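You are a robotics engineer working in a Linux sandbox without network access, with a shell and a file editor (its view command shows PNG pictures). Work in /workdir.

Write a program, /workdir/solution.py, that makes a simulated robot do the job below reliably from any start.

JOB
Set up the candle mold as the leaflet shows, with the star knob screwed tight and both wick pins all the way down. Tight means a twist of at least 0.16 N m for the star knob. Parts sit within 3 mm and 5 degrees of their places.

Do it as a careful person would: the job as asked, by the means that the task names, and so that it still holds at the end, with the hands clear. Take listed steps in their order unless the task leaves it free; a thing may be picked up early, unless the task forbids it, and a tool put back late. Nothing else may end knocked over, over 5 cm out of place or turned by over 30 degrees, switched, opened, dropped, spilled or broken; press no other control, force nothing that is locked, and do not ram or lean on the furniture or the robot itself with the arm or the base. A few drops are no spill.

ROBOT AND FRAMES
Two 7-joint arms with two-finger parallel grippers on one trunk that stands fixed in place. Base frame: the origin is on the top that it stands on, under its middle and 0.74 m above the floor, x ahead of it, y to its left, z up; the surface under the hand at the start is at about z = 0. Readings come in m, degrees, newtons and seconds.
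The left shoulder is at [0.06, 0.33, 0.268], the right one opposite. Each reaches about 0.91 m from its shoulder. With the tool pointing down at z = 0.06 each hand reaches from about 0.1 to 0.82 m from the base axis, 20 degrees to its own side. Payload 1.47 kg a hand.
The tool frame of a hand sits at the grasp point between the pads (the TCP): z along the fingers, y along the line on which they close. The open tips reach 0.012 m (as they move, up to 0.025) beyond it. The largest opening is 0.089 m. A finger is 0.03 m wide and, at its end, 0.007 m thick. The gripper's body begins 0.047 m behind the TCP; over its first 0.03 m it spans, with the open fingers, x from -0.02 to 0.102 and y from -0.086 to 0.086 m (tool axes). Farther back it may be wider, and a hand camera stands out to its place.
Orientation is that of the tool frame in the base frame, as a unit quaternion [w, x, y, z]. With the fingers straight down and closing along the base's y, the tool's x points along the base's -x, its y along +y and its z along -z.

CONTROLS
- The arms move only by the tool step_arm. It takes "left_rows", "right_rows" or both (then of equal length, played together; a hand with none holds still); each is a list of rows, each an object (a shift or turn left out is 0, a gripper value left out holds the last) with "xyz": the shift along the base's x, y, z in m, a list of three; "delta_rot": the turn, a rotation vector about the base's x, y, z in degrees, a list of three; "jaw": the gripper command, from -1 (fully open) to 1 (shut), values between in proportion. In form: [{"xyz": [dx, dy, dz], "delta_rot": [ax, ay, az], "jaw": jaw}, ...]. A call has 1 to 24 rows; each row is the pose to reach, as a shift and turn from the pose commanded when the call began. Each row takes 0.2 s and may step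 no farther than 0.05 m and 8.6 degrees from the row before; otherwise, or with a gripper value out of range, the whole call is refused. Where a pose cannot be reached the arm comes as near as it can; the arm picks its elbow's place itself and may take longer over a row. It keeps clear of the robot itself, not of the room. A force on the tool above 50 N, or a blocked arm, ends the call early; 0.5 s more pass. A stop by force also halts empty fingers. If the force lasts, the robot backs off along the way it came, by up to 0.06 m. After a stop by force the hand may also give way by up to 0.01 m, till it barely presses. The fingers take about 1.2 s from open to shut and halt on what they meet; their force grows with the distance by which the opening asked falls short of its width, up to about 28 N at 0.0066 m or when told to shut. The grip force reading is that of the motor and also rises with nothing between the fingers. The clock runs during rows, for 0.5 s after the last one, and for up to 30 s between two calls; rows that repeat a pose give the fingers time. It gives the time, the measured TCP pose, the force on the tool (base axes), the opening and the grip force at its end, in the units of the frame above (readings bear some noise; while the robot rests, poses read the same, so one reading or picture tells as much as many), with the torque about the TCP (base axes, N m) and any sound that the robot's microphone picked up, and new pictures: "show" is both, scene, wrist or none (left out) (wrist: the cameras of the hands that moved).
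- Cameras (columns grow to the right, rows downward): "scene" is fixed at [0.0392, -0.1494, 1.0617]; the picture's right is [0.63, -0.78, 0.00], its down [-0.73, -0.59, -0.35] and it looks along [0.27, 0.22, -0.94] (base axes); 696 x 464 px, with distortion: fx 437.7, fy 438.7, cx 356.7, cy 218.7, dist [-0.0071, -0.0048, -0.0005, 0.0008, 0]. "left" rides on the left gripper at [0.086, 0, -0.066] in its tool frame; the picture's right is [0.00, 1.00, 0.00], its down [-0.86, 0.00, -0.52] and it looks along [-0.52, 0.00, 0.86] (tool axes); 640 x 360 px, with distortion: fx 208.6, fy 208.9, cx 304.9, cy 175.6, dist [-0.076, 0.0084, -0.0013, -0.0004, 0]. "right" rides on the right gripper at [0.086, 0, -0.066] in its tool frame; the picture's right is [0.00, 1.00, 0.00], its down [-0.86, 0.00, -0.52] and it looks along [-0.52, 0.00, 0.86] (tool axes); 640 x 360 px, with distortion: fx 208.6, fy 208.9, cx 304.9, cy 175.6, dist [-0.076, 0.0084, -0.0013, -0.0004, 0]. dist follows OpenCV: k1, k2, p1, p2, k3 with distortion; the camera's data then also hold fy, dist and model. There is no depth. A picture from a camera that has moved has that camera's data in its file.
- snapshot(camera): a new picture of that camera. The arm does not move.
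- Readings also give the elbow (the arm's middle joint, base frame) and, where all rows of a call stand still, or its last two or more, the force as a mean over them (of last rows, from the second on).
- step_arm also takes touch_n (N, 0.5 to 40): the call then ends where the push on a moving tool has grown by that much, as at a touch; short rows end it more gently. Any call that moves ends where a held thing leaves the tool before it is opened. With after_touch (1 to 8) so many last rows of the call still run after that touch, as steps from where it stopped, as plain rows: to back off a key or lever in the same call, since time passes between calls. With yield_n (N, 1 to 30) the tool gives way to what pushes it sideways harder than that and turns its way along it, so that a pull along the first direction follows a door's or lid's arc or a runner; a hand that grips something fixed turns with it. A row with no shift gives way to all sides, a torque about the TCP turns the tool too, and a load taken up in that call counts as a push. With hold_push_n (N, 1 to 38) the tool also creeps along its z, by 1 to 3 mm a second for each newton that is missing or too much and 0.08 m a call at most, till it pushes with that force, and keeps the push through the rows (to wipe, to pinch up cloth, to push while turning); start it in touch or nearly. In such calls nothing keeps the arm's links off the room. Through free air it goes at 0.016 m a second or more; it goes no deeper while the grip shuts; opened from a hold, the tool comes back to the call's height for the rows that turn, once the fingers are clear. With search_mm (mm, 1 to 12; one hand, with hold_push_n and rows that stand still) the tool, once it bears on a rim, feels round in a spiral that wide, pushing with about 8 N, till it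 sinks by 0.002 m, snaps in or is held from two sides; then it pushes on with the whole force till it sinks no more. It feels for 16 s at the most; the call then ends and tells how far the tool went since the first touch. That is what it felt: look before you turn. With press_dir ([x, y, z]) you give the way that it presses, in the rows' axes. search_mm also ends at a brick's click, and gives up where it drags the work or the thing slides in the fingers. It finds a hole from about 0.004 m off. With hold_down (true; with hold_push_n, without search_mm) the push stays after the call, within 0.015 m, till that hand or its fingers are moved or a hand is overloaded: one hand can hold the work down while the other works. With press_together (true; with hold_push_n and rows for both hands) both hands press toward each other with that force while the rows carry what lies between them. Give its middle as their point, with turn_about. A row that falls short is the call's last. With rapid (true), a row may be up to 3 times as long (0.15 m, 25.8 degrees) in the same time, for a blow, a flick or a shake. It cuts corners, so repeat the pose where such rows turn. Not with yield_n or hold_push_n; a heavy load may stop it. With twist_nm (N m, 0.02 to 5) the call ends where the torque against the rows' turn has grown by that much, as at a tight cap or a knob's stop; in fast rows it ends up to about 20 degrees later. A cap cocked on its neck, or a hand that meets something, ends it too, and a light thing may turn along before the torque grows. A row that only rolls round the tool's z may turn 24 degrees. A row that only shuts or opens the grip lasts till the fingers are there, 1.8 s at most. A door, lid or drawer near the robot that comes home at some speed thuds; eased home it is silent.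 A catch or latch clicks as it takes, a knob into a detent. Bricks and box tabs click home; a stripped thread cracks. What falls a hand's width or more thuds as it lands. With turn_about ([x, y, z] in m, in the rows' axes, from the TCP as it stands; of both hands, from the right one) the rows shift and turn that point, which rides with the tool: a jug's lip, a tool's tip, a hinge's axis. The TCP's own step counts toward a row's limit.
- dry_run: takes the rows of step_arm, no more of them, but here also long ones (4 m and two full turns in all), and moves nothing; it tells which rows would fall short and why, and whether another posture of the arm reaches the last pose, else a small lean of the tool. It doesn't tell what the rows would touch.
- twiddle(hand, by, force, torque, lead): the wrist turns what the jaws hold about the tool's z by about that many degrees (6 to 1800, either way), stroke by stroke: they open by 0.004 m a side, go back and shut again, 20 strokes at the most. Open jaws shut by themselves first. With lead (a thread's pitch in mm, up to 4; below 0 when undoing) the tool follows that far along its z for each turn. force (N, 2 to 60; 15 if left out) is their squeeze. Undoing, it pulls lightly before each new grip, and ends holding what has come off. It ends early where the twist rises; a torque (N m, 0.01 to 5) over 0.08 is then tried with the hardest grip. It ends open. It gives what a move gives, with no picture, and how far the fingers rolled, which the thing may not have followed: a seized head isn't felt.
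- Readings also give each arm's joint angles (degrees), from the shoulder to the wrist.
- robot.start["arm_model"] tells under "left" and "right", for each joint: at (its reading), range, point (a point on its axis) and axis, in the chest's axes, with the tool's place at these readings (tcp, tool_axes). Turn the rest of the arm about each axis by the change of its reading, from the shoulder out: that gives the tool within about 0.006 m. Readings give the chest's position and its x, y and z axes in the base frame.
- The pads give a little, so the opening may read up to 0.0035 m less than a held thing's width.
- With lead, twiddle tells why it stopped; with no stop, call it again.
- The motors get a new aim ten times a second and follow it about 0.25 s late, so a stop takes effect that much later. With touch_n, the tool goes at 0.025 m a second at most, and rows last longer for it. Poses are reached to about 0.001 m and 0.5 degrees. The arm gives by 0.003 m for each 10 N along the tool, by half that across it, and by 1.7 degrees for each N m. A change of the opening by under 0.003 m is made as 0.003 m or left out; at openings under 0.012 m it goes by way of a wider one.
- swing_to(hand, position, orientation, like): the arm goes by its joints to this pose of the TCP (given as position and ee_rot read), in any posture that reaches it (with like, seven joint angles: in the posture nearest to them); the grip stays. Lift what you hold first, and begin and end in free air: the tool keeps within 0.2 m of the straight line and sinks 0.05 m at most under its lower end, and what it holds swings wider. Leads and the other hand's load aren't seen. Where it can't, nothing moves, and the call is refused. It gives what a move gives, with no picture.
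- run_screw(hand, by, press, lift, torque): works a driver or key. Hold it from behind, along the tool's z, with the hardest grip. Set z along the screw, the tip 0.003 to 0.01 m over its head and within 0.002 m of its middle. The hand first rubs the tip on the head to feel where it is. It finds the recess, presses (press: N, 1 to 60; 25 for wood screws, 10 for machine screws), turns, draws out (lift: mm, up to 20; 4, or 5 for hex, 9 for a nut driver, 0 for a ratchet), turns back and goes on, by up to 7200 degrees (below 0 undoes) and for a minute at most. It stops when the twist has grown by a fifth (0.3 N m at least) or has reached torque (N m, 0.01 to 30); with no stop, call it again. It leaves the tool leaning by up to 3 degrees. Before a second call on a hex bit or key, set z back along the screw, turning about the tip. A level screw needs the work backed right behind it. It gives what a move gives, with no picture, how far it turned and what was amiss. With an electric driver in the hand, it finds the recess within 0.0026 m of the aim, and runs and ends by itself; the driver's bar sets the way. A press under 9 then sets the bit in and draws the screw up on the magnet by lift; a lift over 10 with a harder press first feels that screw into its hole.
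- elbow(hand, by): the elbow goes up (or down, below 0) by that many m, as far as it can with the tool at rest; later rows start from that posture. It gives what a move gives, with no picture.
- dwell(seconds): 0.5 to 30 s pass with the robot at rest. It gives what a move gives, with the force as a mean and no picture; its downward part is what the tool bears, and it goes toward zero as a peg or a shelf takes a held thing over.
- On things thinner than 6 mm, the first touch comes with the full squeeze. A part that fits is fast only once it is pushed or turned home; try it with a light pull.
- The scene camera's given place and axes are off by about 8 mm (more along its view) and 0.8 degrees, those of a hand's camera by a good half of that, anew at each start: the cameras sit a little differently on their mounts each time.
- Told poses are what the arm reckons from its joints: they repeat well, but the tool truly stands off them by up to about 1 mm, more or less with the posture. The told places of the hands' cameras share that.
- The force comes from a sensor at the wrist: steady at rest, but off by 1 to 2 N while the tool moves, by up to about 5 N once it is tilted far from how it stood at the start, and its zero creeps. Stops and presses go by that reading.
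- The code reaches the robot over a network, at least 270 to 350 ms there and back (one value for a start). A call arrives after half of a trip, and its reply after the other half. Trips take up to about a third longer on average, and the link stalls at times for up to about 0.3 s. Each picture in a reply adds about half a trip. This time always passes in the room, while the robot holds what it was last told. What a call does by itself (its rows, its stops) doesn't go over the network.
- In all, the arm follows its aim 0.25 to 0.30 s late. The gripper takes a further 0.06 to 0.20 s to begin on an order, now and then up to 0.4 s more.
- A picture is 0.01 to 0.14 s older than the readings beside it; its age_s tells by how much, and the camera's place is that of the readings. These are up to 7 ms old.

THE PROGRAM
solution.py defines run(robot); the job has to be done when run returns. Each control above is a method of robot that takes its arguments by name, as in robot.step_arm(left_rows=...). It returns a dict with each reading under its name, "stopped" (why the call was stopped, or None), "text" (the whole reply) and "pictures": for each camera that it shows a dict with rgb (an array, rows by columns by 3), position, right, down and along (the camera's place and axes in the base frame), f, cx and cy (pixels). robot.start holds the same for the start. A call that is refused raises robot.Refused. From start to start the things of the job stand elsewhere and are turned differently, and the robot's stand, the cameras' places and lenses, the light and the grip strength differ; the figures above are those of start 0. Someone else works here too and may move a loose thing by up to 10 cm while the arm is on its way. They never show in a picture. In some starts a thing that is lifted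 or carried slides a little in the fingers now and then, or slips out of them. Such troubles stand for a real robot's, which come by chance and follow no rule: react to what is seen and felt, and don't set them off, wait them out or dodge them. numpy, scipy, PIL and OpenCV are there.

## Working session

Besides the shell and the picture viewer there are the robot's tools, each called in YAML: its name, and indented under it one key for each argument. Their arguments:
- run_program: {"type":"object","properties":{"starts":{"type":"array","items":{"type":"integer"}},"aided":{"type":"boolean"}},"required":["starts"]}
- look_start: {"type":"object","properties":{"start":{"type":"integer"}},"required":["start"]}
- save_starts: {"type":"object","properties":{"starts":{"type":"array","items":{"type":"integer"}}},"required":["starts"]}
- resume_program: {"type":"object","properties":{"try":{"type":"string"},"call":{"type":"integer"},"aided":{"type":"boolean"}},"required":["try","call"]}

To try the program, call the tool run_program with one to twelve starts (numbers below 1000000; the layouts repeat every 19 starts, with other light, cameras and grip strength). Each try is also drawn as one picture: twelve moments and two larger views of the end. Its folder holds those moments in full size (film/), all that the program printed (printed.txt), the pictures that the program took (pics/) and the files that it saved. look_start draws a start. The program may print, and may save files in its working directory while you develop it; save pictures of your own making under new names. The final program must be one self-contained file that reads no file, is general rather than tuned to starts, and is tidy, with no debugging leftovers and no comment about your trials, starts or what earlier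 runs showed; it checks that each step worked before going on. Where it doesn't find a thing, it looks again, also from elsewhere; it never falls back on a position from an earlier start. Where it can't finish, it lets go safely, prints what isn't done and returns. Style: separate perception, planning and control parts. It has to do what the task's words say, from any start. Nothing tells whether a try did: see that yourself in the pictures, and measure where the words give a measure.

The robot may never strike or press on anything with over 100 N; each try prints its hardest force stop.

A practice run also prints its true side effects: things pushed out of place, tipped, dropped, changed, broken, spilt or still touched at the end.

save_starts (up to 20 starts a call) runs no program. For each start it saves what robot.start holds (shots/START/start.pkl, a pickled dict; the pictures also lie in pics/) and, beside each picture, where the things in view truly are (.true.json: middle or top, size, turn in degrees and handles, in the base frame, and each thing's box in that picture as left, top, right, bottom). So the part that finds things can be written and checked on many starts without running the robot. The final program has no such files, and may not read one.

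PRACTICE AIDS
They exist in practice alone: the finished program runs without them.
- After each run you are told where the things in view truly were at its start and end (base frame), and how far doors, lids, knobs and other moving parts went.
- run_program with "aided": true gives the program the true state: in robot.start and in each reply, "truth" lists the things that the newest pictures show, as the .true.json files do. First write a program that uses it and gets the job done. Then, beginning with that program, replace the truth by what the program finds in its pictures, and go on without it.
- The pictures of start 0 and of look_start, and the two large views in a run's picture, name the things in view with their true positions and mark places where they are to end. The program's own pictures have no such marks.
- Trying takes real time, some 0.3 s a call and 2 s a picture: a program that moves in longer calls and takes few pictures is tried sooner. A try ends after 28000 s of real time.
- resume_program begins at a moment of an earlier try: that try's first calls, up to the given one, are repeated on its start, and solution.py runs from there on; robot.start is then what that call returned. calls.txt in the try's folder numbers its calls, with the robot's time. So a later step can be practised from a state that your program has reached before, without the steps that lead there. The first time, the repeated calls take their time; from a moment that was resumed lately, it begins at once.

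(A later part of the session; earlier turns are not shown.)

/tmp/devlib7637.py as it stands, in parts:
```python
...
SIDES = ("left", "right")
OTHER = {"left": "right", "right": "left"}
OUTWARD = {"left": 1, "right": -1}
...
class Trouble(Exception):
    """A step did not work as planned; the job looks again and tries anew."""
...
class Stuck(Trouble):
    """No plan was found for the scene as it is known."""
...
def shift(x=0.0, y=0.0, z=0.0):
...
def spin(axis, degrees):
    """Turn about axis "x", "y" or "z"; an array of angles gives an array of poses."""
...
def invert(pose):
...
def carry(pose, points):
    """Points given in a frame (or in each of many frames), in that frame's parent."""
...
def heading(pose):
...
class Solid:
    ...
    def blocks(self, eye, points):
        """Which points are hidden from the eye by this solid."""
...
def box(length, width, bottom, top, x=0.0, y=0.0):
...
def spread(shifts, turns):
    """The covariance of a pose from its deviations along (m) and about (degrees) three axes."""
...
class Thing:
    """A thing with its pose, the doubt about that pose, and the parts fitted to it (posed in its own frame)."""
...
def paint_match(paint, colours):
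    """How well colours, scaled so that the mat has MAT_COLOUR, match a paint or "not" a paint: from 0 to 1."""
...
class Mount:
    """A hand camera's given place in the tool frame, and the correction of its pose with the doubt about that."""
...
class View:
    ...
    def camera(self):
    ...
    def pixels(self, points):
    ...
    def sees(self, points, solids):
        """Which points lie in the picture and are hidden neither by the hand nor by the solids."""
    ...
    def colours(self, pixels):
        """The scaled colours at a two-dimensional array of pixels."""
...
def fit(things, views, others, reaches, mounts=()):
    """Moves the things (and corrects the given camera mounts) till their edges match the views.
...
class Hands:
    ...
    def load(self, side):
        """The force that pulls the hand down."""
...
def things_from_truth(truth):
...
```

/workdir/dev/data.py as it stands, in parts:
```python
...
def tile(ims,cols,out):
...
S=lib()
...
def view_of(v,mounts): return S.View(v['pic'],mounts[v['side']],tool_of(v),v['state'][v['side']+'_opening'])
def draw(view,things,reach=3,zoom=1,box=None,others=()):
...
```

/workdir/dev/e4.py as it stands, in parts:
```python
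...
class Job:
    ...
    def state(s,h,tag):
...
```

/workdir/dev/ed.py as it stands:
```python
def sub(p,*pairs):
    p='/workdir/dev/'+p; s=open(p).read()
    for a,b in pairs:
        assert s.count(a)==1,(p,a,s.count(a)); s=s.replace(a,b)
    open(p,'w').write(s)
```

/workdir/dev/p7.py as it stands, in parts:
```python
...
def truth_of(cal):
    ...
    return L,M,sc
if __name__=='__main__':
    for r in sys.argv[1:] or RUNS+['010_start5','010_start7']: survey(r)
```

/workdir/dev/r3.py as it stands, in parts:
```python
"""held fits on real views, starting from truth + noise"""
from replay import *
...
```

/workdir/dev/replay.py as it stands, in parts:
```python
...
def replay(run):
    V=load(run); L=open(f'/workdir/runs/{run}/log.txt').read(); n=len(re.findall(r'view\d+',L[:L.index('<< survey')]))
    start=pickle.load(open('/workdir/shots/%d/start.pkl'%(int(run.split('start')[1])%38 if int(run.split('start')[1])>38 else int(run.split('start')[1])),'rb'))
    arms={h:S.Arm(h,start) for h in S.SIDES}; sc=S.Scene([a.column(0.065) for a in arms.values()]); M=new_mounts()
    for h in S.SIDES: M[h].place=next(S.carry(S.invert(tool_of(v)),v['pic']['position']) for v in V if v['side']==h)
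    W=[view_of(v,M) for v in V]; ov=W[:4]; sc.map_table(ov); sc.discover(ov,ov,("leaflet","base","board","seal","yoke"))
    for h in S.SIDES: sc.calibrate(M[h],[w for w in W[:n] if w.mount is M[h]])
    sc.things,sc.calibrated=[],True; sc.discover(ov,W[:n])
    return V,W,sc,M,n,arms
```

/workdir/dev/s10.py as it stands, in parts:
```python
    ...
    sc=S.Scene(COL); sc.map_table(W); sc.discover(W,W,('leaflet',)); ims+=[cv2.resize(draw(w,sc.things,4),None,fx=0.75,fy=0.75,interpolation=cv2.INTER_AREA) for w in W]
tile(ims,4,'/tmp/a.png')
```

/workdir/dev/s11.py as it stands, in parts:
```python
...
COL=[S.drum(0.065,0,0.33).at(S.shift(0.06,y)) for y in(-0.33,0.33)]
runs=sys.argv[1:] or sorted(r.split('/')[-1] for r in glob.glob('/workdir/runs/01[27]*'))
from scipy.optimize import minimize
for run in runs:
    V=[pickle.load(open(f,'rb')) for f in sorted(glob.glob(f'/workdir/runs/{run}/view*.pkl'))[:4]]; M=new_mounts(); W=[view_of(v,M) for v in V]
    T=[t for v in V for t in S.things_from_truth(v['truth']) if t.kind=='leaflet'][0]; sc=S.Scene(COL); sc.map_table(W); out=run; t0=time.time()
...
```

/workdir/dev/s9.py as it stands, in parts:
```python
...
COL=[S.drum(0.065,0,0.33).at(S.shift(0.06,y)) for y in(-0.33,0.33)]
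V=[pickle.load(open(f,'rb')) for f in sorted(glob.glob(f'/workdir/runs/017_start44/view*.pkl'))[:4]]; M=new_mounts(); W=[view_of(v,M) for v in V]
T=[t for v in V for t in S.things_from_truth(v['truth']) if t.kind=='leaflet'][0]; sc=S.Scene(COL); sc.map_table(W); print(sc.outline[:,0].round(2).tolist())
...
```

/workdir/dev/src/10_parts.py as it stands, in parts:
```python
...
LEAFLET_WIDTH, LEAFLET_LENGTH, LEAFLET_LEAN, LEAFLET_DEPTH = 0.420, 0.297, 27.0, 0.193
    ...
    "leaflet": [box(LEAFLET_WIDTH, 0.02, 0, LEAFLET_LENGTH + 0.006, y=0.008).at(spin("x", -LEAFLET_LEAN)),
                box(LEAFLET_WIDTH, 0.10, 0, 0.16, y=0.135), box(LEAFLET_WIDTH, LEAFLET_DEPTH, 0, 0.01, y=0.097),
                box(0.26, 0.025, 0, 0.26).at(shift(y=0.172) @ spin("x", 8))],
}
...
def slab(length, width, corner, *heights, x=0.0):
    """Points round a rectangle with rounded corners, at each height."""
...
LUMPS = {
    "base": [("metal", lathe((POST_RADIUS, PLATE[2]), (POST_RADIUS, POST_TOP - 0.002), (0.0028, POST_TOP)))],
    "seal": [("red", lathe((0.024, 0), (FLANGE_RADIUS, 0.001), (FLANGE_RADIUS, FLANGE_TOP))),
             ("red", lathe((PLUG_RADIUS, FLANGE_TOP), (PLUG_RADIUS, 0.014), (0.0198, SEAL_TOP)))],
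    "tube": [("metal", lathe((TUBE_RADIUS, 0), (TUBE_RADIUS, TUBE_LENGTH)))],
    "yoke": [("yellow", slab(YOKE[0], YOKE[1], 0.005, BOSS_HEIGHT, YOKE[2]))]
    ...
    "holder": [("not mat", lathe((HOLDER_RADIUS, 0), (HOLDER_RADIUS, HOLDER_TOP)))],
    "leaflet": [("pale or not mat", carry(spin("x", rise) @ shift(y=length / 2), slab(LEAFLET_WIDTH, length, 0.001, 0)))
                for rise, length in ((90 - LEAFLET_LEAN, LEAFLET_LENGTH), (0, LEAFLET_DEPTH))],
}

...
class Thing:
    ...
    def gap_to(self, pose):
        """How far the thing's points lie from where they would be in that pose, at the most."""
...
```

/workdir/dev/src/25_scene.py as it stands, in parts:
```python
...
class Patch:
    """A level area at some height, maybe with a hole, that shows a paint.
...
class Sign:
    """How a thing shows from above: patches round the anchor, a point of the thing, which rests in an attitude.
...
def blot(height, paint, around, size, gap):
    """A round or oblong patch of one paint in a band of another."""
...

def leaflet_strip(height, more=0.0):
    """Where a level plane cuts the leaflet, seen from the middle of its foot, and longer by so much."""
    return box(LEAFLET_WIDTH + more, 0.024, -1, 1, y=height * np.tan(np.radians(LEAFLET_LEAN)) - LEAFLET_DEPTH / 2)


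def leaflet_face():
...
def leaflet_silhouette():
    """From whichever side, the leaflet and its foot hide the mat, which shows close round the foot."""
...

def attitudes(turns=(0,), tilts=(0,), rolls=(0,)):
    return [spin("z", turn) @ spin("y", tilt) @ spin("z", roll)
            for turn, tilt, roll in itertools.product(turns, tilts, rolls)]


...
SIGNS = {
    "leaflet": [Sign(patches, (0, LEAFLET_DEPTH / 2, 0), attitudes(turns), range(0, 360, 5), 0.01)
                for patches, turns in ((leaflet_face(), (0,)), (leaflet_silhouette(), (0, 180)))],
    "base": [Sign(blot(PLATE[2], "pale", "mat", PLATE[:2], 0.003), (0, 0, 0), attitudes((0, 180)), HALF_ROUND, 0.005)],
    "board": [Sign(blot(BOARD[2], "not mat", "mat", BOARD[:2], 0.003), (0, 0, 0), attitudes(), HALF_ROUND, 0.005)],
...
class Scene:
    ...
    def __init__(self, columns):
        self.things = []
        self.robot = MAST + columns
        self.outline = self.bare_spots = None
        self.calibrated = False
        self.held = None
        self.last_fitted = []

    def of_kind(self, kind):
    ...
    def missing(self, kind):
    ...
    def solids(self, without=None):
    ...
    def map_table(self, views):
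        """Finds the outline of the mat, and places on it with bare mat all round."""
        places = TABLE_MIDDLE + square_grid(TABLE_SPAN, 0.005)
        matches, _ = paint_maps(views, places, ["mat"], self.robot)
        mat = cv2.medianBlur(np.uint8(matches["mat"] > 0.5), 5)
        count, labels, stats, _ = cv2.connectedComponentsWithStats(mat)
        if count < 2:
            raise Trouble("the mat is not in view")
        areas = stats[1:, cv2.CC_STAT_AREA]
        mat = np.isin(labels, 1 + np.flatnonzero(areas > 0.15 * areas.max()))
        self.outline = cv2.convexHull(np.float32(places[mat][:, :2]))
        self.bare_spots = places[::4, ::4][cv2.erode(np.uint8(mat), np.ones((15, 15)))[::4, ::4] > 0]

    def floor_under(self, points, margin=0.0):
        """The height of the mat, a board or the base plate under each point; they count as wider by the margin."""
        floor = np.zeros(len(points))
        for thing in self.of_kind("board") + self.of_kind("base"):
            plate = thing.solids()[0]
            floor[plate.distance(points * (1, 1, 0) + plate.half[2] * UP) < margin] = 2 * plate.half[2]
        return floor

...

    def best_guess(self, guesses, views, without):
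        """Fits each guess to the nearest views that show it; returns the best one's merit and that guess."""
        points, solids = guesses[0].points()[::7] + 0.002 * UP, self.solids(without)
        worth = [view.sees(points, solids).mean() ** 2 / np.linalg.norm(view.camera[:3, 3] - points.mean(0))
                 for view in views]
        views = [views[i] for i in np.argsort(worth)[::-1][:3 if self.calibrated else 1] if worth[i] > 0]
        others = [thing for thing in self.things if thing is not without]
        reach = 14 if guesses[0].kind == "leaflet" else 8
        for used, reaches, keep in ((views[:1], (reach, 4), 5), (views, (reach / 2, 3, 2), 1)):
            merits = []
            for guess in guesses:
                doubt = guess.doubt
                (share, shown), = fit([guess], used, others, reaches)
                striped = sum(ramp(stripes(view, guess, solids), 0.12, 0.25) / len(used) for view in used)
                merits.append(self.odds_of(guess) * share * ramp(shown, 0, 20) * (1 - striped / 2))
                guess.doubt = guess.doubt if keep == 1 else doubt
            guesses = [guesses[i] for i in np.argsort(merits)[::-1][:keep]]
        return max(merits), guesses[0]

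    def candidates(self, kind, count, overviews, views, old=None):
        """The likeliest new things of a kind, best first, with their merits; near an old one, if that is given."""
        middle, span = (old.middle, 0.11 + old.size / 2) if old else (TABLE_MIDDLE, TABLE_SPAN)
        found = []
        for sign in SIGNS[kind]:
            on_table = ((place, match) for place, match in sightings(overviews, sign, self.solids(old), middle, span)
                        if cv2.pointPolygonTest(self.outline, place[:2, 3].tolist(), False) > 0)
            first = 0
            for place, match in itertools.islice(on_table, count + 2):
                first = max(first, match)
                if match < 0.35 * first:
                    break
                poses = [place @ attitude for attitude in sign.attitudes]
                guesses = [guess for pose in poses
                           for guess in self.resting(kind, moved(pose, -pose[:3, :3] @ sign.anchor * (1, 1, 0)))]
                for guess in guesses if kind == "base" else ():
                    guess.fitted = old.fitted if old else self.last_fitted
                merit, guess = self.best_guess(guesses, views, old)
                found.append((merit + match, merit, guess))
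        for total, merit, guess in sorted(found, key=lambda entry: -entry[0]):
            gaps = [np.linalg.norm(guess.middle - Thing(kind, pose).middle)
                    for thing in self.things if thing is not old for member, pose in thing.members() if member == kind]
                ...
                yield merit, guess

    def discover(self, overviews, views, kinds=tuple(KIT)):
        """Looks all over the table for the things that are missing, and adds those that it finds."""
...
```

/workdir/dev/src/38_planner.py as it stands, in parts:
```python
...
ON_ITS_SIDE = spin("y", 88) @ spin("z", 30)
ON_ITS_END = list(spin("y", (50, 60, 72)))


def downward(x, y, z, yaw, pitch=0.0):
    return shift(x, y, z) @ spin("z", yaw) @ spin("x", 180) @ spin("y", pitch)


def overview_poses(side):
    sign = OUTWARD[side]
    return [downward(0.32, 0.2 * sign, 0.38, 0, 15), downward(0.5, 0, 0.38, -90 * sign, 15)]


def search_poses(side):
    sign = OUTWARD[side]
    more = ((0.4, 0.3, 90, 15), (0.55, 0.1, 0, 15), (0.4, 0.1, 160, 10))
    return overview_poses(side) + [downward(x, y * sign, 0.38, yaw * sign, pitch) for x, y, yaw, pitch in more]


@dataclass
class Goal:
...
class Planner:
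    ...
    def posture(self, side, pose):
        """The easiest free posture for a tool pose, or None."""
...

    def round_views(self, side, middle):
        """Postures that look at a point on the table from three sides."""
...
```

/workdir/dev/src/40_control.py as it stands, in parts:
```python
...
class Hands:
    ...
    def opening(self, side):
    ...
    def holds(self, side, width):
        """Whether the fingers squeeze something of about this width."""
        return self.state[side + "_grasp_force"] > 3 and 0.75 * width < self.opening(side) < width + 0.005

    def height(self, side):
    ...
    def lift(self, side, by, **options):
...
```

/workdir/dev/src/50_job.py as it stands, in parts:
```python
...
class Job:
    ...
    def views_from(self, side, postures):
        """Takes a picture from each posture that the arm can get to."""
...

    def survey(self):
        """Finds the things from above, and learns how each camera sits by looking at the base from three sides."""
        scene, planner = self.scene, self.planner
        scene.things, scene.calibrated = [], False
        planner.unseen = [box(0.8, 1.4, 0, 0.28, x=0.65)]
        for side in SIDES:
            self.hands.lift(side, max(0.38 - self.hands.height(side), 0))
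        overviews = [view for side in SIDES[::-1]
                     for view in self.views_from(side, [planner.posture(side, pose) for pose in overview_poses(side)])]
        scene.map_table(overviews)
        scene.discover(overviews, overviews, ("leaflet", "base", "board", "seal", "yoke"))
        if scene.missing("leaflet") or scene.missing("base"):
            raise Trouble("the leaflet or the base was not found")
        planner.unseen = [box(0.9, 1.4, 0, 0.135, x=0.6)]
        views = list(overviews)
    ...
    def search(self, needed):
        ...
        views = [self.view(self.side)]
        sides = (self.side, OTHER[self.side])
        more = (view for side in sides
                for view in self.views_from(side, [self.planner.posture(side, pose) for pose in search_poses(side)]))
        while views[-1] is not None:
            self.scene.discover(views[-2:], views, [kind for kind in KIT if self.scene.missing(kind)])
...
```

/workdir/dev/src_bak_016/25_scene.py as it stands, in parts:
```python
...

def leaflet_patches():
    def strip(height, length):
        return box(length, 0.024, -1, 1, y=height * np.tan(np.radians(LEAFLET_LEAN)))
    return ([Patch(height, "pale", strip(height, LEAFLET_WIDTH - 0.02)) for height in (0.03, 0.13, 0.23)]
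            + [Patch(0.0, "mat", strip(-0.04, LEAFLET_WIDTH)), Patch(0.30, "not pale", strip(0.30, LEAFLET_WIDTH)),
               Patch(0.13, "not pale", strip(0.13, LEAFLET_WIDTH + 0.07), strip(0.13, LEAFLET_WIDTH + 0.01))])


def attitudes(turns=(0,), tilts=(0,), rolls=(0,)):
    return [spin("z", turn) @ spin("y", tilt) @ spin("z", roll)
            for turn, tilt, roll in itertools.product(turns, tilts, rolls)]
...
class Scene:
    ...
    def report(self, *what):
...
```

```bash
cd /workdir/dev; export OMP_NUM_THREADS=1; python3 - <<'EOF'
from ed import sub
sub('src/10_parts.py',
("""                box(LEAFLET_WIDTH, 0.10, 0, 0.16, y=0.135), box(LEAFLET_WIDTH, LEAFLET_DEPTH, 0, 0.01, y=0.097),
""","""                box(LEAFLET_WIDTH, LEAFLET_DEPTH, 0, 0.01, y=0.097), box(LEAFLET_WIDTH, 0.10, 0, 0.16, y=0.135),
"""))
s=open('src/25_scene.py').read(); a=s.index('def leaflet_strip'); b=s.index('def attitudes')
s=s[:a]+'''def leaflet_patches():
    """From whichever side it is seen, the leaflet hides the mat, which shows close round its foot."""
    foot, band = blot(0.0, "not mat", "mat", (LEAFLET_WIDTH - 0.02, LEAFLET_DEPTH - 0.02), 0.02)
    lean = np.tan(np.radians(LEAFLET_LEAN))
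    sheet = [Patch(height, "not mat", box(LEAFLET_WIDTH - 0.02, 0.024, -1, 1, y=height * lean - LEAFLET_DEPTH / 2))
             for height in (0.08, 0.16, 0.24)]
    return [band] + [replace(patch, strict=True) for patch in [foot] + sheet]


'''+s[b:]; open('src/25_scene.py','w').write(s)
sub('src/25_scene.py',
('''    "leaflet": [Sign(patches, (0, LEAFLET_DEPTH / 2, 0), attitudes(turns), range(0, 360, 5), 0.01)
                for patches, turns in ((leaflet_face(), (0,)), (leaflet_silhouette(), (0, 180)))],
''','''    "leaflet": [Sign(leaflet_patches(), (0, LEAFLET_DEPTH / 2, 0), attitudes((0, 180)), range(0, 360, 5), 0.01)],
'''),
("""        reach = 14 if guesses[0].kind == "leaflet" else 8
        for used, reaches, keep in ((views[:1], (reach, 4), 5), (views, (reach / 2, 3, 2), 1)):
""","""        for used, reaches, keep in ((views[:1], (8, 4), 5), (views, (4, 3, 2), 1)):
"""),
('''    def best_guess(self, guesses, views, without):
        """Fits each guess to the nearest views that show it; returns the best one's merit and that guess."""
''','''    def best_leaflet(self, guesses, views):
        """Fits each guess to all views at once; its merit tells how much of the hidden mat it accounts for."""
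        hidden, explained = 1.0, np.zeros(len(guesses))
        for guess in guesses:
            fit([guess], views, [], (14, 8, 5, 3, 2))
        for view in views:
            spots = self.spots[view.sees(self.spots, self.robot)]
            if len(spots):
                votes = 1 - 3 * paint_match("mat", view.colours(view.pixels(spots)[None])[0])
                hidden += np.maximum(votes, 0).sum()
                explained += [votes @ (sheet.blocks(view.camera[:3, 3], spots) | foot.blocks(view.camera[:3, 3], spots))
                              for sheet, foot, *_ in (guess.solids() for guess in guesses)]
        return 2 * explained.max() / hidden, guesses[explained.argmax()]

    def best_guess(self, guesses, views, without):
        """Fits each guess to the nearest views that show it; returns the best one's merit and that guess."""
        if guesses[0].kind == "leaflet":
            return self.best_leaflet(guesses, views)
'''),
("self.outline = self.bare_spots = None","self.outline = self.spots = self.bare_spots = None"),
('''        """Finds the outline of the mat, and places on it with bare mat all round."""
''','''        """Finds the outline of the mat, spots all over it, and those with bare mat all round."""
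'''),
("""        self.bare_spots = places""","""        self.spots = np.array([spot for spot in places[::2, ::2].reshape(-1, 3) if self.on_table(spot)])
        self.bare_spots = places"""),
('''    def floor_under(self''','''    def on_table(self, point):
        return cv2.pointPolygonTest(self.outline, point[:2].tolist(), False) > 0

    def floor_under(self'''),
("""                        if cv2.pointPolygonTest(self.outline, place[:2, 3].tolist(), False) > 0)
""","""                        if self.on_table(place[:3, 3]))
"""))
sub('src/38_planner.py',
('''def overview_poses(side):
    sign = OUTWARD[side]
    return [downward(0.32, 0.2 * sign, 0.38, 0, 15), downward(0.5, 0, 0.38, -90 * sign, 15)]


def search_poses(side):
    sign = OUTWARD[side]
    more = ((0.4, 0.3, 90, 15), (0.55, 0.1, 0, 15), (0.4, 0.1, 160, 10))
    return overview_poses(side) + [downward(x, y * sign, 0.38, yaw * sign, pitch) for x, y, yaw, pitch in more]


''',''),
('''ON_ITS_END = list(spin("y", (50, 60, 72)))
''','''ON_ITS_END = list(spin("y", (50, 60, 72)))

# Places from which the left hand looks over the table, and the right one mirrored: (x, y, yaw, pitch).
LOOKOUTS = ((0.32, 0.2, 0, 15), (0.5, 0.0, -90, 15))
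MORE_LOOKOUTS = ((0.4, 0.3, 90, 15), (0.55, 0.1, 0, 15), (0.4, 0.1, 160, 10))
LOOKOUT_HEIGHT = 0.38
'''),
('''    def round_views(self''','''    def high_views(self, side, lookouts):
        for x, y, yaw, pitch in lookouts:
            yield self.posture(side, downward(x, y * OUTWARD[side], LOOKOUT_HEIGHT, yaw * OUTWARD[side], pitch))

    def round_views(self'''))
sub('src/50_job.py',
('''    def survey(self):
        """Finds the things from above, and learns how each camera sits by looking at the base from three sides."""
        scene, planner = self.scene, self.planner
        scene.things, scene.calibrated = [], False
        planner.unseen = [box(0.8, 1.4, 0, 0.28, x=0.65)]
        for side in SIDES:
            self.hands.lift(side, max(0.38 - self.hands.height(side), 0))
        overviews = [view for side in SIDES[::-1]
                     for view in self.views_from(side, [planner.posture(side, pose) for pose in overview_poses(side)])]
        scene.map_table(overviews)
        scene.discover(overviews, overviews, ("leaflet", "base", "board", "seal", "yoke"))
        if scene.missing("leaflet") or scene.missing("base"):
            raise Trouble("the leaflet or the base was not found")
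        planner.unseen''','''    def look_over_table(self):
        """Finds the table, the leaflet, the base and some marks roughly, from high up; returns the views."""
        scene, views = self.scene, []
        self.planner.unseen = [box(0.8, 1.4, 0, 0.28, x=0.65)]
        for side in SIDES:
            self.hands.lift(side, max(LOOKOUT_HEIGHT - self.hands.height(side), 0))
        for lookouts in (LOOKOUTS, MORE_LOOKOUTS):
            scene.things = []
            for side in SIDES[::-1]:
                views += self.views_from(side, self.planner.high_views(side, lookouts))
            scene.map_table(views)
            scene.discover(views, views, ("leaflet", "base", "board", "seal", "yoke"))
            if not scene.missing("leaflet") and not scene.missing("base"):
                return views
        raise Stuck("the leaflet or the base was not found")

    def survey(self):
        """Learns how each camera sits by looking at the base from three sides, and then finds all things."""
        scene, planner = self.scene, self.planner
        overviews = self.look_over_table()
        planner.unseen'''),
("""        sides = (self.side, OTHER[self.side])
        more = (view for side in sides
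                for view in self.views_from(side, [self.planner.posture(side, pose) for pose in search_poses(side)]))
""","""        more = (view for side in (self.side, OTHER[self.side])
                for view in self.views_from(side, self.planner.high_views(side, LOOKOUTS + MORE_LOOKOUTS)))
"""))
sub('src/40_control.py',
('''        """Whether the fingers squeeze something of about this width."""
        return self.state[side + "_grasp_force"] > 3 and 0.75 * width < self.opening(side) < width + 0.005
''','''        """Whether the shut fingers have something of about this width between them."""
        return 0.75 * width < self.opening(side) < width + 0.005
'''))
EOF
cat > s12.py <<'EOF'
from replay import *
import time,p7
for run in sys.argv[1:] or sorted(r.split('/')[-1] for r in glob.glob('/workdir/runs/01[27]*')):
    if run=='017_start44': continue
    t0=time.time(); V,W,sc,M,n,arms=replay(run); tr=p7.truth_of(V[:n]); T=[t for t in S.things_from_truth(tr) if t.kind=='leaflet'][0]
    print(run,'L%.1f'%(sc.of_kind('leaflet')[0].gap_to(T.pose)*1000),p7.report(sc,tr,[k for k in S.KIT if k!='leaflet']),'%.0fs'%(time.time()-t0),flush=True)
EOF
sed -i "s|    start=pickle.load(open('/workdir/shots/%d/start.pkl'%(int(run.split('start')\[1\])%38 if int(run.split('start')\[1\])>38 else int(run.split('start')\[1\])),'rb'))|    start=pickle.load(open('/workdir/shots/%d/start.pkl'%(int(run.split('start')[1])%19),'rb'))|" replay.py
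(python3 s12.py $(cd ../runs; ls -d 012*) > /tmp/s12a.txt 2>&1 &); python3 s12.py $(cd ../runs; ls -d 017*) > /tmp/s12b.txt 2>&1; sleep 20; cat /tmp/s12a.txt /tmp/s12b.txt
```

```text
012_start19 L4.4  ba:1.1 bo:0.7 bo:1.7 tu:2.1 tu:1.0/T88vs90 se:1.6 se:1.2 pi:1.4 pi:0.6 yo:2.0 kn:0.8 16s
012_start21 L2.9  ba:0.9 bo:1.5 bo:0.6 tu:2.3 tu:1.2 se:1.4 se:2.2 pi:1.3 pi:1.4 yo:1.7 kn:2.4 16s
012_start22 L5.8  ba:0.9 bo:1.1 bo:0.8 tu:1.7 tu:3.8/T89vs90 se:0.6 se:1.5 pi:0.8 pi:1.8 yo:1.3 kn:1.6 17s
012_start23 L9.6  ba:1.9 bo:0.8 bo:2.5 tu:0.9 tu:2.0/T91vs90 se:0.2 se:2.3 pi:0.8 pi:1.1 yo:1.8 kn:1.5 17s
012_start24 L7.3  ba:1.3 bo:1.1 bo:0.5 tu:0.9 tu:2.1 se:0.4 se:0.2 pi:0.5 pi:1.7 yo:0.4 kn:0.9 16s
012_start26 L5.1  ba:1.6 bo:0.5 bo:1.0 tu:1.4 tu:1.1 se:1.0 se:0.6 pi:0.8 pi:1.8 yo:0.8 kn:0.7 16s
012_start27 L5.9  ba:1.0 bo:0.9 bo:0.3 tu:1.0 tu:1.5/T89vs90 se:0.3 se:0.8/T23vs24 pi:0.4 pi:1.9 yo:0.5 kn:1.9 16s
012_start29 L6.0  ba:1.1 bo:1.3 bo:0.5 tu:1.5 tu:1.8/T88vs90 se:0.6 se:1.8/T15vs17 pi:1.3 pi:1.7 yo:0.5 kn:3.2 16s
012_start32 L14.9  ba:1.0 bo:0.5 bo:0.6 tu:1.3 tu:0.8 se:1.1 se:0.8 pi:0.9 pi:0.9 yo:0.4 kn:1.6/T52vs54 16s
012_start34 L15.9  ba:1.3 bo:1.0 bo:1.1 tu:0.5 tu:1.6/T90vs90 se:0.2 se:1.2/T16vs17 pi:0.2 pi:1.0 yo:1.0 kn:0.9 16s
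012_start35 L3.6  ba:1.4 bo:0.7 bo:0.6 tu:0.9 tu:1.3 se:1.1 se:1.0/T16vs17 pi:0.5 pi:1.6 yo:0.2 kn:1.8 17s
012_start37 L11.7  ba:1.0 bo:0.5 bo:1.8 tu:1.3 tu:1.2 se:1.3 se:0.5 pi:0.5 pi:0.1 yo:0.9 kn:1.2/T90vs90 17s
017_start39 L4.8  ba:1.1 bo:0.8 bo:1.8 tu:1.2 tu:2.3 se:1.5 se:1.3 pi:1.1 pi:2.0 yo:0.6 kn:1.4 16s
017_start40 L10.3  ba:1.7 bo:1.2 bo:1.1 tu:1.9 tu:1.0 se:0.9 se:1.8 pi:1.8 pi:2.2 yo:1.1 kn:2.0 16s
017_start41 L21.8  ba:1.6 bo:0.7 bo:1.8 tu:0.9 tu:2.4/T89vs90 se:0.6 se:1.9 pi:0.3 pi:1.5 yo:0.3 kn:1.9 17s
017_start42 L8.8  ba:1.3 bo:0.4 bo:2.0 tu:1.4 tu:2.8/T91vs90 se:0.1 se:2.0 pi:1.8 pi:2.8 yo:1.4 kn:2.3 17s
017_start43 L11.1  ba:1.2 bo:1.6 bo:1.3 tu:1.2 tu:1.1 se:1.2 se:1.7 pi:0.3 pi:1.4 yo:0.7 kn:2.5 17s
017_start45 L4.4  ba:0.9 bo:0.5 bo:0.2 tu:0.7 tu:1.0 se:0.4 se:0.3 pi:0.2 pi:1.9 yo:0.2 kn:0.9 17s
017_start46 L3.3  ba:0.9 bo:0.6 bo:0.4 tu:0.9 tu:1.0/T89vs90 se:0.4 se:1.0/T23vs24 pi:0.3 pi:1.4 yo:0.4 kn:1.2 16s
017_start47 L2.5  ba:1.3 bo:0.9 bo:1.5 tu:1.4 tu:1.7 se:1.0 se:1.2 pi:0.5 pi:1.1 yo:1.2 kn:1.4 16s
017_start48 L5.5  ba:1.3 bo:0.9 bo:0.5 tu:0.9 tu:1.6/T89vs90 se:0.4 se:1.3/T16vs17 pi:0.4 pi:1.2 yo:0.6 kn:2.6 16s
017_start49 L14.8  ba:0.9 bo:0.6 bo:0.4 tu:1.0 tu:0.8 se:0.9 se:1.4 pi:1.0 pi:0.6 yo:0.4 kn:0.6 16s
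017_start51 L14.5  ba:0.7 bo:0.5 bo:1.8 tu:1.1 tu:1.7 se:0.4 se:1.5 pi:0.8 pi:1.8 yo:0.5 kn:2.7/T50vs54 17s
```

```bash
cd /workdir/dev; export OMP_NUM_THREADS=1; cat > s13.py <<'EOF'
from replay import *
import p7,os
def cached(run):
    f=f'/tmp/rp_{run}.pkl'
    if not os.path.exists(f):
        V,W,sc,M,n,arms=replay(run); pickle.dump(({h:(M[h].place,M[h].pose) for h in M},n,sc.of_kind('leaflet')[0].pose),open(f,'wb'))
    m,n,pose=pickle.load(open(f,'rb')); M={h:S.Mount(*m[h]) for h in m}; V=[pickle.load(open(f,'rb')) for f in sorted(glob.glob(f'/workdir/runs/{run}/view*.pkl'))[:n]]
    return V,[view_of(v,M) for v in V],pose
if __name__=='__main__':
  ims=[]
  for run in sys.argv[1:]:
    V,W,pose=cached(run); T=[t for t in S.things_from_truth(p7.truth_of(V)) if t.kind=='leaflet'][0]
    def err(p): E=S.invert(T.pose)@p; return (E[:2,3]*1000).round(1),round(S.heading(E),1)
    g=S.Thing('leaflet',T.pose,S.spread((0.012,0.012,0.0003),(0.1,0.1,7))); sh=S.fit([g],W,[],(8,5,3,2))
    print(run,err(pose),'from truth',err(g.pose),sh)
    if len(ims)<8: ims+=[draw(W[i],[S.Thing('leaflet',pose)],4) for i in(0,1,2,3)]
  tile(ims,2,'/tmp/a.png')
EOF
python3 s13.py 017_start41 012_start34 012_start32 017_start49 017_start43 012_start37
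```

```text
017_start41 (array([-11.3,   5.6]), -3.6) from truth (array([2. , 0.5]), 1.0) [(np.float64(0.5804463082992879), 374)]
012_start34 (array([ 0.5, 14.3]), 0.4) from truth (array([0.6, 0.4]), 0.1) [(np.float64(0.4332488873542034), 645)]
012_start32 (array([-4.5, 10.2]), -1.1) from truth (array([-2.9,  3.5]), -1.1) [(np.float64(0.5387812460514517), 480)]
017_start49 (array([-2.9, 10.8]), -1.0) from truth (array([-1.6,  1. ]), -0.9) [(np.float64(0.5926443366728694), 491)]
017_start43 (array([1.4, 9.9]), 0.3) from truth (array([1.2, 7.4]), 0.3) [(np.float64(0.5038930495917973), 488)]
012_start37 (array([ 0.1, 10.7]), 0.2) from truth (array([0.1, 1.1]), -0.0) [(np.float64(0.46007824745619763), 542)]
```

View /tmp/a.png

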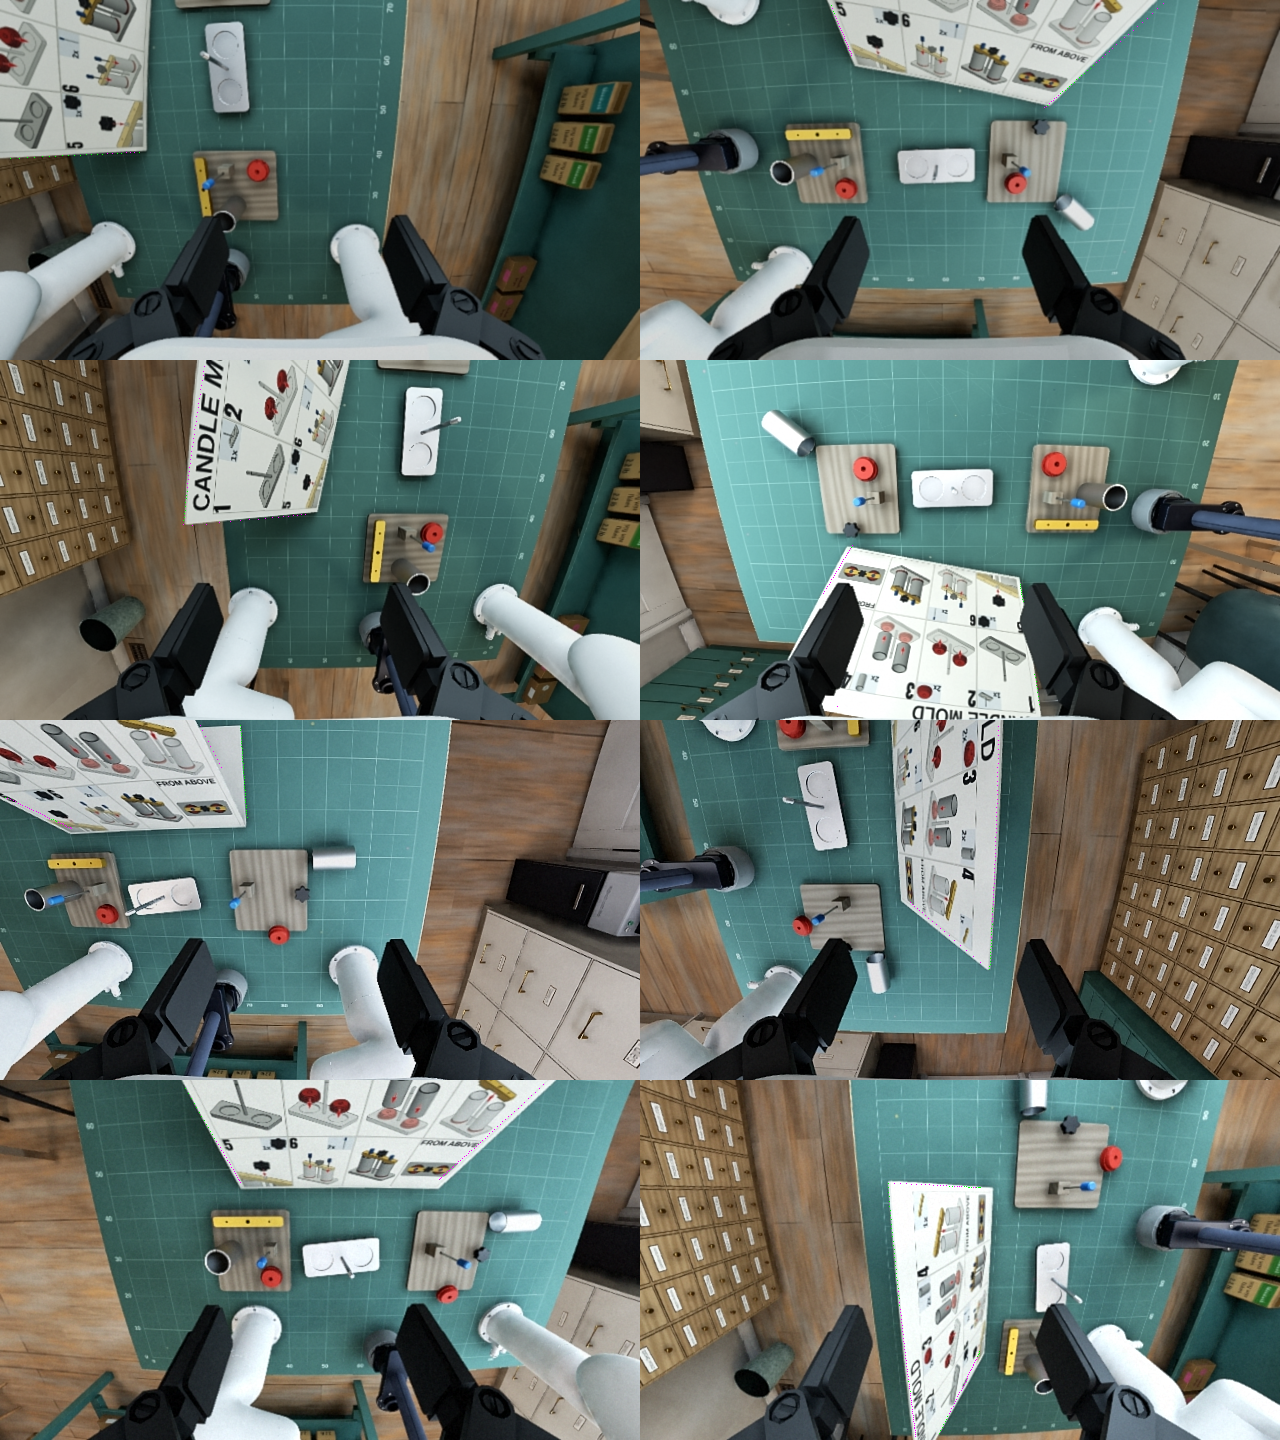

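```bash
cd /workdir/dev; export OMP_NUM_THREADS=1; python3 - <<'EOF'
from ed import sub
sub('src/10_parts.py',
("""    "leaflet": [("pale or not mat", carry(spin("x", rise) @ shift(y=length / 2), slab(LEAFLET_WIDTH, length, 0.001, 0)))
                for rise, length in ((90 - LEAFLET_LEAN, LEAFLET_LENGTH), (0, LEAFLET_DEPTH))],
""","""    "leaflet": [("pale or not mat", carry(pose, slab(LEAFLET_WIDTH, length, 0.001, 0))) for pose, length in (
        (spin("x", 90 - LEAFLET_LEAN) @ shift(y=LEAFLET_LENGTH / 2), LEAFLET_LENGTH),
        (shift(y=LEAFLET_DEPTH / 2 + 0.01), LEAFLET_DEPTH - 0.02))],
"""))
EOF
cat > s14.py <<'EOF'
from s13 import *
runs='017_start41 012_start34 012_start32 017_start49 017_start43 012_start37'.split(); D=[cached(r) for r in runs]
for lean,L,Wd in((27,.297,.42),(27,.301,.42),(27,.301,.424),(28,.301,.424),(26,.299,.424),(28,.303,.428)):
    S.LUMPS['leaflet']=[("pale or not mat", S.carry(pose, S.slab(Wd, length, 0.001, 0))) for pose, length in ((S.spin("x", 90 - lean) @ S.shift(y=L / 2), L),(S.shift(y=.193 / 2 + 0.01), .193 - 0.02))]; out=f'{lean} {L} {Wd}'
    for V,W,pose in D:
        T=[t for t in S.things_from_truth(p7.truth_of(V)) if t.kind=='leaflet'][0]; g=S.Thing('leaflet',pose,S.spread((0.012,0.012,0.0003),(0.1,0.1,7))); (sh,_),=S.fit([g],W,[],(14,8,5,3,2))
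        E=S.invert(T.pose)@g.pose; out+=' | %.1f %.1f %.1f° %.2f'%(*E[:2,3]*1000,S.heading(E),sh)
    print(out)
EOF
python3 s14.py
```

```text
27 0.297 0.42 | -1.1 1.4 -0.2° 0.66 | -1.5 0.5 -0.5° 0.53 | -0.8 1.9 -0.2° 0.62 | -0.7 1.7 -0.3° 0.64 | -0.5 2.6 -0.3° 0.64 | 0.3 1.1 0.2° 0.57
27 0.301 0.42 | -1.1 1.4 -0.2° 0.68 | -1.6 0.8 -0.5° 0.52 | -0.6 2.4 -0.1° 0.61 | -0.7 2.2 -0.3° 0.64 | -0.6 2.8 -0.4° 0.64 | 0.2 1.3 0.2° 0.57
27 0.301 0.424 | -1.2 1.9 -0.2° 0.66 | -2.4 1.4 -0.6° 0.49 | 1.6 3.1 0.3° 0.58 | 1.2 2.0 -0.3° 0.64 | -2.5 3.0 -0.5° 0.67 | 4.1 7.0 2.0° 0.31
28 0.301 0.424 | -1.1 1.7 -0.2° 0.70 | -1.8 1.1 -0.5° 0.57 | 1.0 2.6 0.1° 0.66 | 1.0 1.9 -0.2° 0.69 | -2.3 2.9 -0.5° 0.71 | 1.8 2.4 0.6° 0.48
26 0.299 0.424 | -1.2 1.9 -0.2° 0.62 | 0.0 4.7 0.6° 0.32 | 1.9 3.2 0.2° 0.49 | 1.5 1.9 -0.3° 0.59 | -2.8 3.1 -0.6° 0.63 | 5.2 9.4 2.8° 0.26
28 0.303 0.428 | -1.8 2.7 -0.3° 0.58 | -3.3 2.8 -0.5° 0.44 | 3.3 3.9 0.5° 0.66 | 3.0 2.8 0.0° 0.75 | -4.3 4.1 -0.9° 0.70 | 2.0 6.4 0.6° 0.43
```

```bash
cd /workdir/runs; show(){ grep -v '^   c.*view' $1/log.txt | grep -E '>> take|<< look_at|<< check_hold|^!! (take|deliver)|jaw=(-0.07|0.09|1.0)|SOUND|report|<< lower|>> set_down|>> search|<< fetch' | sed 's/delta_rot=\[[^]]*\]//; s/step_ //; s/the commanded pose.*//; s/F\[[^]]*\] Tz[^ ]*//' | cut -c1-130; }; show 017_start48 | awk '/>> take/{n++} n>=5' | head -120
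```

```text
>> take ('se:l0', 3.6)
<< look_at ('seal', ([-2.0, 0.6, -1.6], 17.2, 17, -15.2), 0.92)
<< look_at ('seal', ([-2.1, -0.2, -1.7], 17.2, 17, -15.9), 0.95)
   c71 t167 l 1x jaw=0.09  -> [369.0, -202.6, 39.9]  op41.7/3 
!! take Moved the seal slipped out
>> search 
<< fetch 163
>> take ('se:r90*', 5.5)
!! take Moved things at the seal are not as they were
>> search 
<< fetch 188
>> take ('se:r-30', 6.9)
<< look_at ('seal', ([-1.2, 1.3, -0.0], 0.0, 0, -27.2), 0.98)
<< look_at ('seal', ([-1.4, 1.2, -0.2], 0.3, 0, -30.0), 0.96)
   c111 t303 r 1x jaw=0.09  -> [205.1, 274.0, 39.8]  op46.8/13 
<< check_hold (([-1.7, 0.3, -0.1], 0.2, 1, 5.5), [0.86, 0.87, 0.88, 0.88])
<< check_hold (([0.9, -0.1, -0.3], 0.4, 1, 5.9), [0.84, 0.84, 0.84, 0.84])
<< look_at ('base', ([-0.5, -0.6, 0.3], 0.0, 0, -0.1), 0.74)
<< check_hold (([0.5, -0.1, 0.2], 0.2, 1, 8.9), [0.83, 0.85, 0.87, 0.87])
<< look_at ('base', ([-0.8, -1.0, 0.1], 0.0, 0, -0.1), 0.69)
<< lower 1.4
report seal 0.93 [1.4, -0.0, -0.6] 1.1
>> search 
   c140 t366 swing l   -> [500.1, -0.3, 380.0]  op40.2/0  SOUND thud, thud
<< fetch 210
>> take ('se:l0', 3.5)
!! take Moved things at the seal are not as they were
<< fetch 262
>> take ('se:r150*', 8.0)
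<< look_at ('seal', ([-0.6, 1.1, -1.0], 179.4, 180, -0.5), 0.86)
<< look_at ('seal', ([-0.3, 2.9, 1.4], 179.2, 180, 0.3), 0.79)
   c155 t433 r 1x jaw=-0.07  -> [371.3, 143.6, 31.2]  op48.8/2 
!! take Trouble the fingers did not close on the seal as planned
<< fetch 324
>> take ('se:r150*', 11.1)
<< look_at ('seal', ([-0.3, 0.1, 1.2], 179.4, 180, -0.2), 0.96)
<< look_at ('seal', ([-1.0, 1.1, 0.3], 179.5, 180, 0.7), 0.94)
   c163 t477 r 1x jaw=-0.07  -> [372.4, 129.9, 30.0]  op48.8/2 
!! take Trouble the fingers did not close on the seal as planned
<< fetch 370
>> take ('se:r-135*', 12.2)
<< look_at ('seal', ([0.5, 0.3, 0.3], 179.5, 180, 0.8), 0.99)
<< look_at ('seal', ([0.3, -0.6, 0.3], 179.5, 180, -0.7), 0.82)
   c172 t526 r 1x jaw=-0.07  -> [377.1, 142.3, 33.4]  op49.1/3 
!! take Trouble the fingers did not close on the seal as planned
<< fetch 431
>> take ('se:r150*', 14.8)
<< look_at ('seal', ([-0.6, 1.9, 0.3], 179.4, 180, -1.2), 0.97)
<< look_at ('seal', ([-0.6, 2.2, 0.1], 179.5, 180, 0.0), 0.97)
   c181 t574 r 1x jaw=-0.07  -> [375.6, 128.1, 29.9]  op46.4/19 
!! take Moved the seal slipped out
>> search 
<< fetch 491
>> take ('se:r150*', 15.0)
<< look_at ('seal', None, 0.91)
<< look_at ('seal', None, 0.89)
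   c193 t623 r 1x jaw=-0.07  -> [379.0, 138.6, 33.1]  op49.1/3 
!! take Trouble the fingers did not close on the seal as planned
<< fetch 548
>> take ('se:r-120*', 11.5)
<< look_at ('seal', ([-0.3, 2.1, -1.6], 179.4, 180, -5.4), 0.98)
<< look_at ('seal', ([0.1, 2.4, -1.0], 179.8, 180, -3.6), 0.87)
   c202 t670 r 1x jaw=-0.07  -> [377.2, 127.8, 28.2]  op48.8/5 
<< check_hold (([-0.1, 2.3, 1.4], 179.3, 180, 19.4), [0.61, 0.75, 0.78, 0.78])
>> set_down 
<< check_hold (([1.4, -1.2, -0.4], 87.9, 88, -18.7), [0.77, 0.77, 0.78, 0.83])
<< fetch 586
>> take ('se:r-120*', 8.1)
<< look_at ('seal', ([-0.9, 0.0, -0.9], 179.7, 180, 4.6), 0.93)
<< look_at ('seal', ([-0.3, 1.1, -0.5], 179.7, 180, 3.8), 0.78)
   c219 t732 r 1x jaw=-0.07  -> [408.8, -213.5, 29.1]  op48.8/2 
!! take Trouble the fingers did not close on the seal as planned
<< fetch 624
>> take ('se:r-120*', 10.6)
<< look_at ('seal', None, 0.94)
<< look_at ('seal', None, 0.82)
   c226 t773 r 1x jaw=-0.07  -> [408.7, -214.2, 29.0]  op48.8/2 
!! take Trouble the fingers did not close on the seal as planned
<< fetch 657
>> take ('se:r-120*', 13.6)
<< look_at ('seal', ([-1.4, 0.1, -0.6], 179.7, 180, 5.4), 0.97)
<< look_at ('seal', ([-0.6, 0.6, -0.7], 179.6, 180, 5.3), 0.84)
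   c233 t814 r 1x jaw=-0.07  -> [408.3, -214.5, 29.5]  op48.8/2 
!! take Trouble the fingers did not close on the seal as planned
<< fetch 682
>> take ('se:r-135*', 14.5)
<< look_at ('seal', ([-1.1, -0.1, -0.7], 179.6, 180, 3.8), 0.98)
<< look_at ('seal', ([-0.5, 0.5, -0.6], 179.4, 180, 2.8), 0.96)
   c241 t852 r 1x jaw=-0.07  -> [403.6, -213.1, 32.1]  op49.1/4 
<< check_hold (([0.9, 1.3, -1.7], 179.2, 180, 16.2), [0.54, 0.75, 0.83, 0.83])
>> set_down 
<< check_hold (([-0.9, -1.6, 0.0], 87.9, 87, 26.9), [0.85, 0.86, 0.87, 0.86])
<< fetch 707
>> take ('se:r-135*', 15.1)
<< look_at ('seal', None, 0.98)
<< look_at ('seal', None, 0.95)
   c257 t904 r 1x jaw=-0.07  -> [466.6, -234.8, 32.1]  op48.8/5 
<< check_hold (([-0.1, 0.3, -0.2], 179.6, 180, -17.3), [0.83, 0.83, 0.84, 0.84])
>> set_down 
<< check_hold (([-0.6, -0.7, -0.1], 88.0, 87, -23.5), [0.78, 0.78, 0.8, 0.81])
<< fetch 737
>> take ('se:r-135*', 15.6)
<< look_at ('seal', ([1.5, 0.4, 0.1], 179.9, 180, -29.4), 0.99)
<< look_at ('seal', ([1.5, 0.9, 0.1], 179.9, 180, -28.1), 0.94)
   c273 t962 r 1x jaw=-0.07  -> [450.5, -159.8, 32.5]  op49.1/2 
!! take Trouble the fingers did not close on the seal as planned
<< fetch 765
>> take ('se:r150*', 16.7)
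<< look_at ('seal', None, 0.9)
<< look_at ('seal', None, 0.8)
   c281 t1003 r 1x jaw=-0.07  -> [466.3, -160.3, 28.9]  op48.8/4 
<< check_hold (([0.6, -1.0, -0.9], 179.9, 180, -15.9), [0.83, 0.82, 0.83, 0.83])
>> set_down 
<< check_hold (([0.1, 1.3, 0.3], 88.1, 88, -26.0), [0.82, 0.81, 0.82, 0.83])
<< fetch 791
>> take ('se:r-120*', 16.5)
<< look_at ('seal', None, 0.96)
<< look_at ('seal', None, 0.83)
   c297 t1056 r 1x jaw=-0.07  -> [474.5, -228.4, 28.5]  op48.4/2 
!! take Trouble the fingers did not close on the seal as planned
```

```bash
cd /workdir/runs; grep -B14 -A6 'fell short' 017_start47/log.txt | grep -v '^   c.*view' | sed 's/step_ //; s/the commanded pose.*//' | cut -c1-230 | head -24; echo ======; grep -B12 -A14 'no free way' 017_start45/log.txt | grep -v '^   c.*view' | sed 's/step_ //; s/the commanded pose.*//' | cut -c1-170 | head -40; grep -c REFUSED 017*/log.txt; grep -h '<< fetch' 017_start4[56]/log.txt | tr '\n' ' '
```

```text
!! insert Moved the seal slipped out
!! deliver Moved the seal slipped out
   c67 t143 r 5x xyz=[4.6, 2.0, 128.7] delta_rot=[-0.05, 0.02, 0.01]  -> [532.2, -59.0, 175.2] F[-0.5, 0.4, -0.8] Tz-0.01 op48.8/4 
>> deliver 
   c68 t144 swing r   -> [529.0, -60.7, 175.2] F[-0.2, -0.3, -0.2] Tz-0.01 op48.8/3 
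>> insert 
>> sight 
>> look_at 
>> check_hold 
<< check_hold (([-0.1, 1.3, 0.2], 1.4, 0, 8.6), [0.1, 0.21, 0.26, 0.83])
<< look_at ('base', ([0.2, -0.2, 0.3], 0.0, 0, 0.3), 0.86)
<< sight ([528.5, -61.2, 24.3], [-1.2, 0.3, 13.9])
   c70 t148 r 10x xyz=[0.1, -0.3, -138.7] delta_rot=[-1.15, -0.66, -0.18]  -> [529.3, -60.2, 42.2] F[-3.4, -0.8, 11.5] Tz0.0 op49.2/5 
!! insert Trouble the right hand did not arrive: it fell short
!! deliver Trouble the right hand did not arrive: it fell short
   c71 t150 r 5x xyz=[-0.9, -0.7, 132.8] delta_rot=[1.23, 0.51, 0.22]  -> [527.4, -61.6, 168.5] F[0.1, 0.4, -0.3] Tz0.0 op48.8/4 
>> deliver 
>> set_down 
   c72 t152 swing r   -> [458.8, -160.2, 175.4] F[-0.3, -0.2, -0.5] Tz0.0 op48.8/4 
>> check_hold 
======
<< fetch 81
>> take ('se:l0', 9.6)
   c51 t150 swing l   -> [432.2, 116.5, 244.7] F[-0.3, 0.5, 0.7] Tz-0.02 op67.8/0 
   REFUSED swing_to it found no way there; nothing moved
   c52 t152 swing l   -> [433.2, 116.8, 304.6] F[0.3, 0.1, 1.0] Tz0.01 op67.8/0 
   REFUSED swing_to it found no way there; nothing moved
   c53 t154 swing l   -> [433.9, 117.2, 364.6] F[-0.4, 0.2, 0.5] Tz-0.01 op67.8/0 
   REFUSED swing_to it found no way there; nothing moved
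   c54 t156 swing l   -> [434.4, 118.0, 424.9] F[-0.1, 0.5, 0.5] Tz-0.04 op67.8/0 
   REFUSED swing_to it found no way there; nothing moved
   c55 t158 swing l   -> [434.7, 118.4, 485.3] F[0.3, 0.3, 1.0] Tz0.0 op67.8/0 
   REFUSED swing_to it found no way there; nothing moved
!! take Barred no free way was found for the left arm
>> fetch 
<< fetch 130
>> take ('se:l30', 9.7)
   c56 t189 l 1x jaw=-0.37  -> [434.8, 118.5, 485.1] F[0.2, 0.3, 1.0] Tz-0.01 op60.8/0 
   c57 t192 swing l   -> [207.5, 253.5, 174.8] F[0.6, 0.7, 1.2] Tz0.07 op60.8/0 
>> look_at 
<< look_at ('seal', ([-0.8, 0.7, 0.0], 0.4, 0, 29.3), 0.95)
   c59 t194 l 3x xyz=[-0.0, 0.0, -100.5]  -> [208.1, 254.1, 74.0] F[0.2, 1.3, 0.7] Tz0.06 op60.8/0 
>> look_at 
<< look_at ('seal', ([-0.2, -0.0, 0.0], 0.0, 0, 28.7), 0.94)
   c61 t197 l 6x xyz=[-2.0, 19.8, -35.1] delta_rot=[0.16, 0.42, 0.15] {'touch_n': 5} -> [205.9, 273.2, 39.8] F[0.9, 0.5, 1.2] Tz0.1 op60.8/0 
   c62 t199 l 1x jaw=0.09  -> [206.0, 273.0, 40.0] F[1.1, 0.7, 1.6] Tz0.09 op46.4/15 
017_start39/log.txt:0
017_start40/log.txt:0
017_start41/log.txt:0
017_start42/log.txt:0
017_start43/log.txt:0
017_start44/log.txt:0
017_start45/log.txt:7
017_start46/log.txt:0
017_start47/log.txt:0
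017_start48/log.txt:0
017_start49/log.txt:0
017_start51/log.txt:0
<< fetch 28 << fetch 81 << fetch 130 << fetch 133 << fetch 137 << fetch 140 << fetch 142 << fetch 146 << fetch 150 << fetch 33 << fetch 60 << fetch 93 << fetch 165 << fetch 169 << fetch 184 << fetch 187 << fetch 190 << fetch 195 << fetch 199 
```

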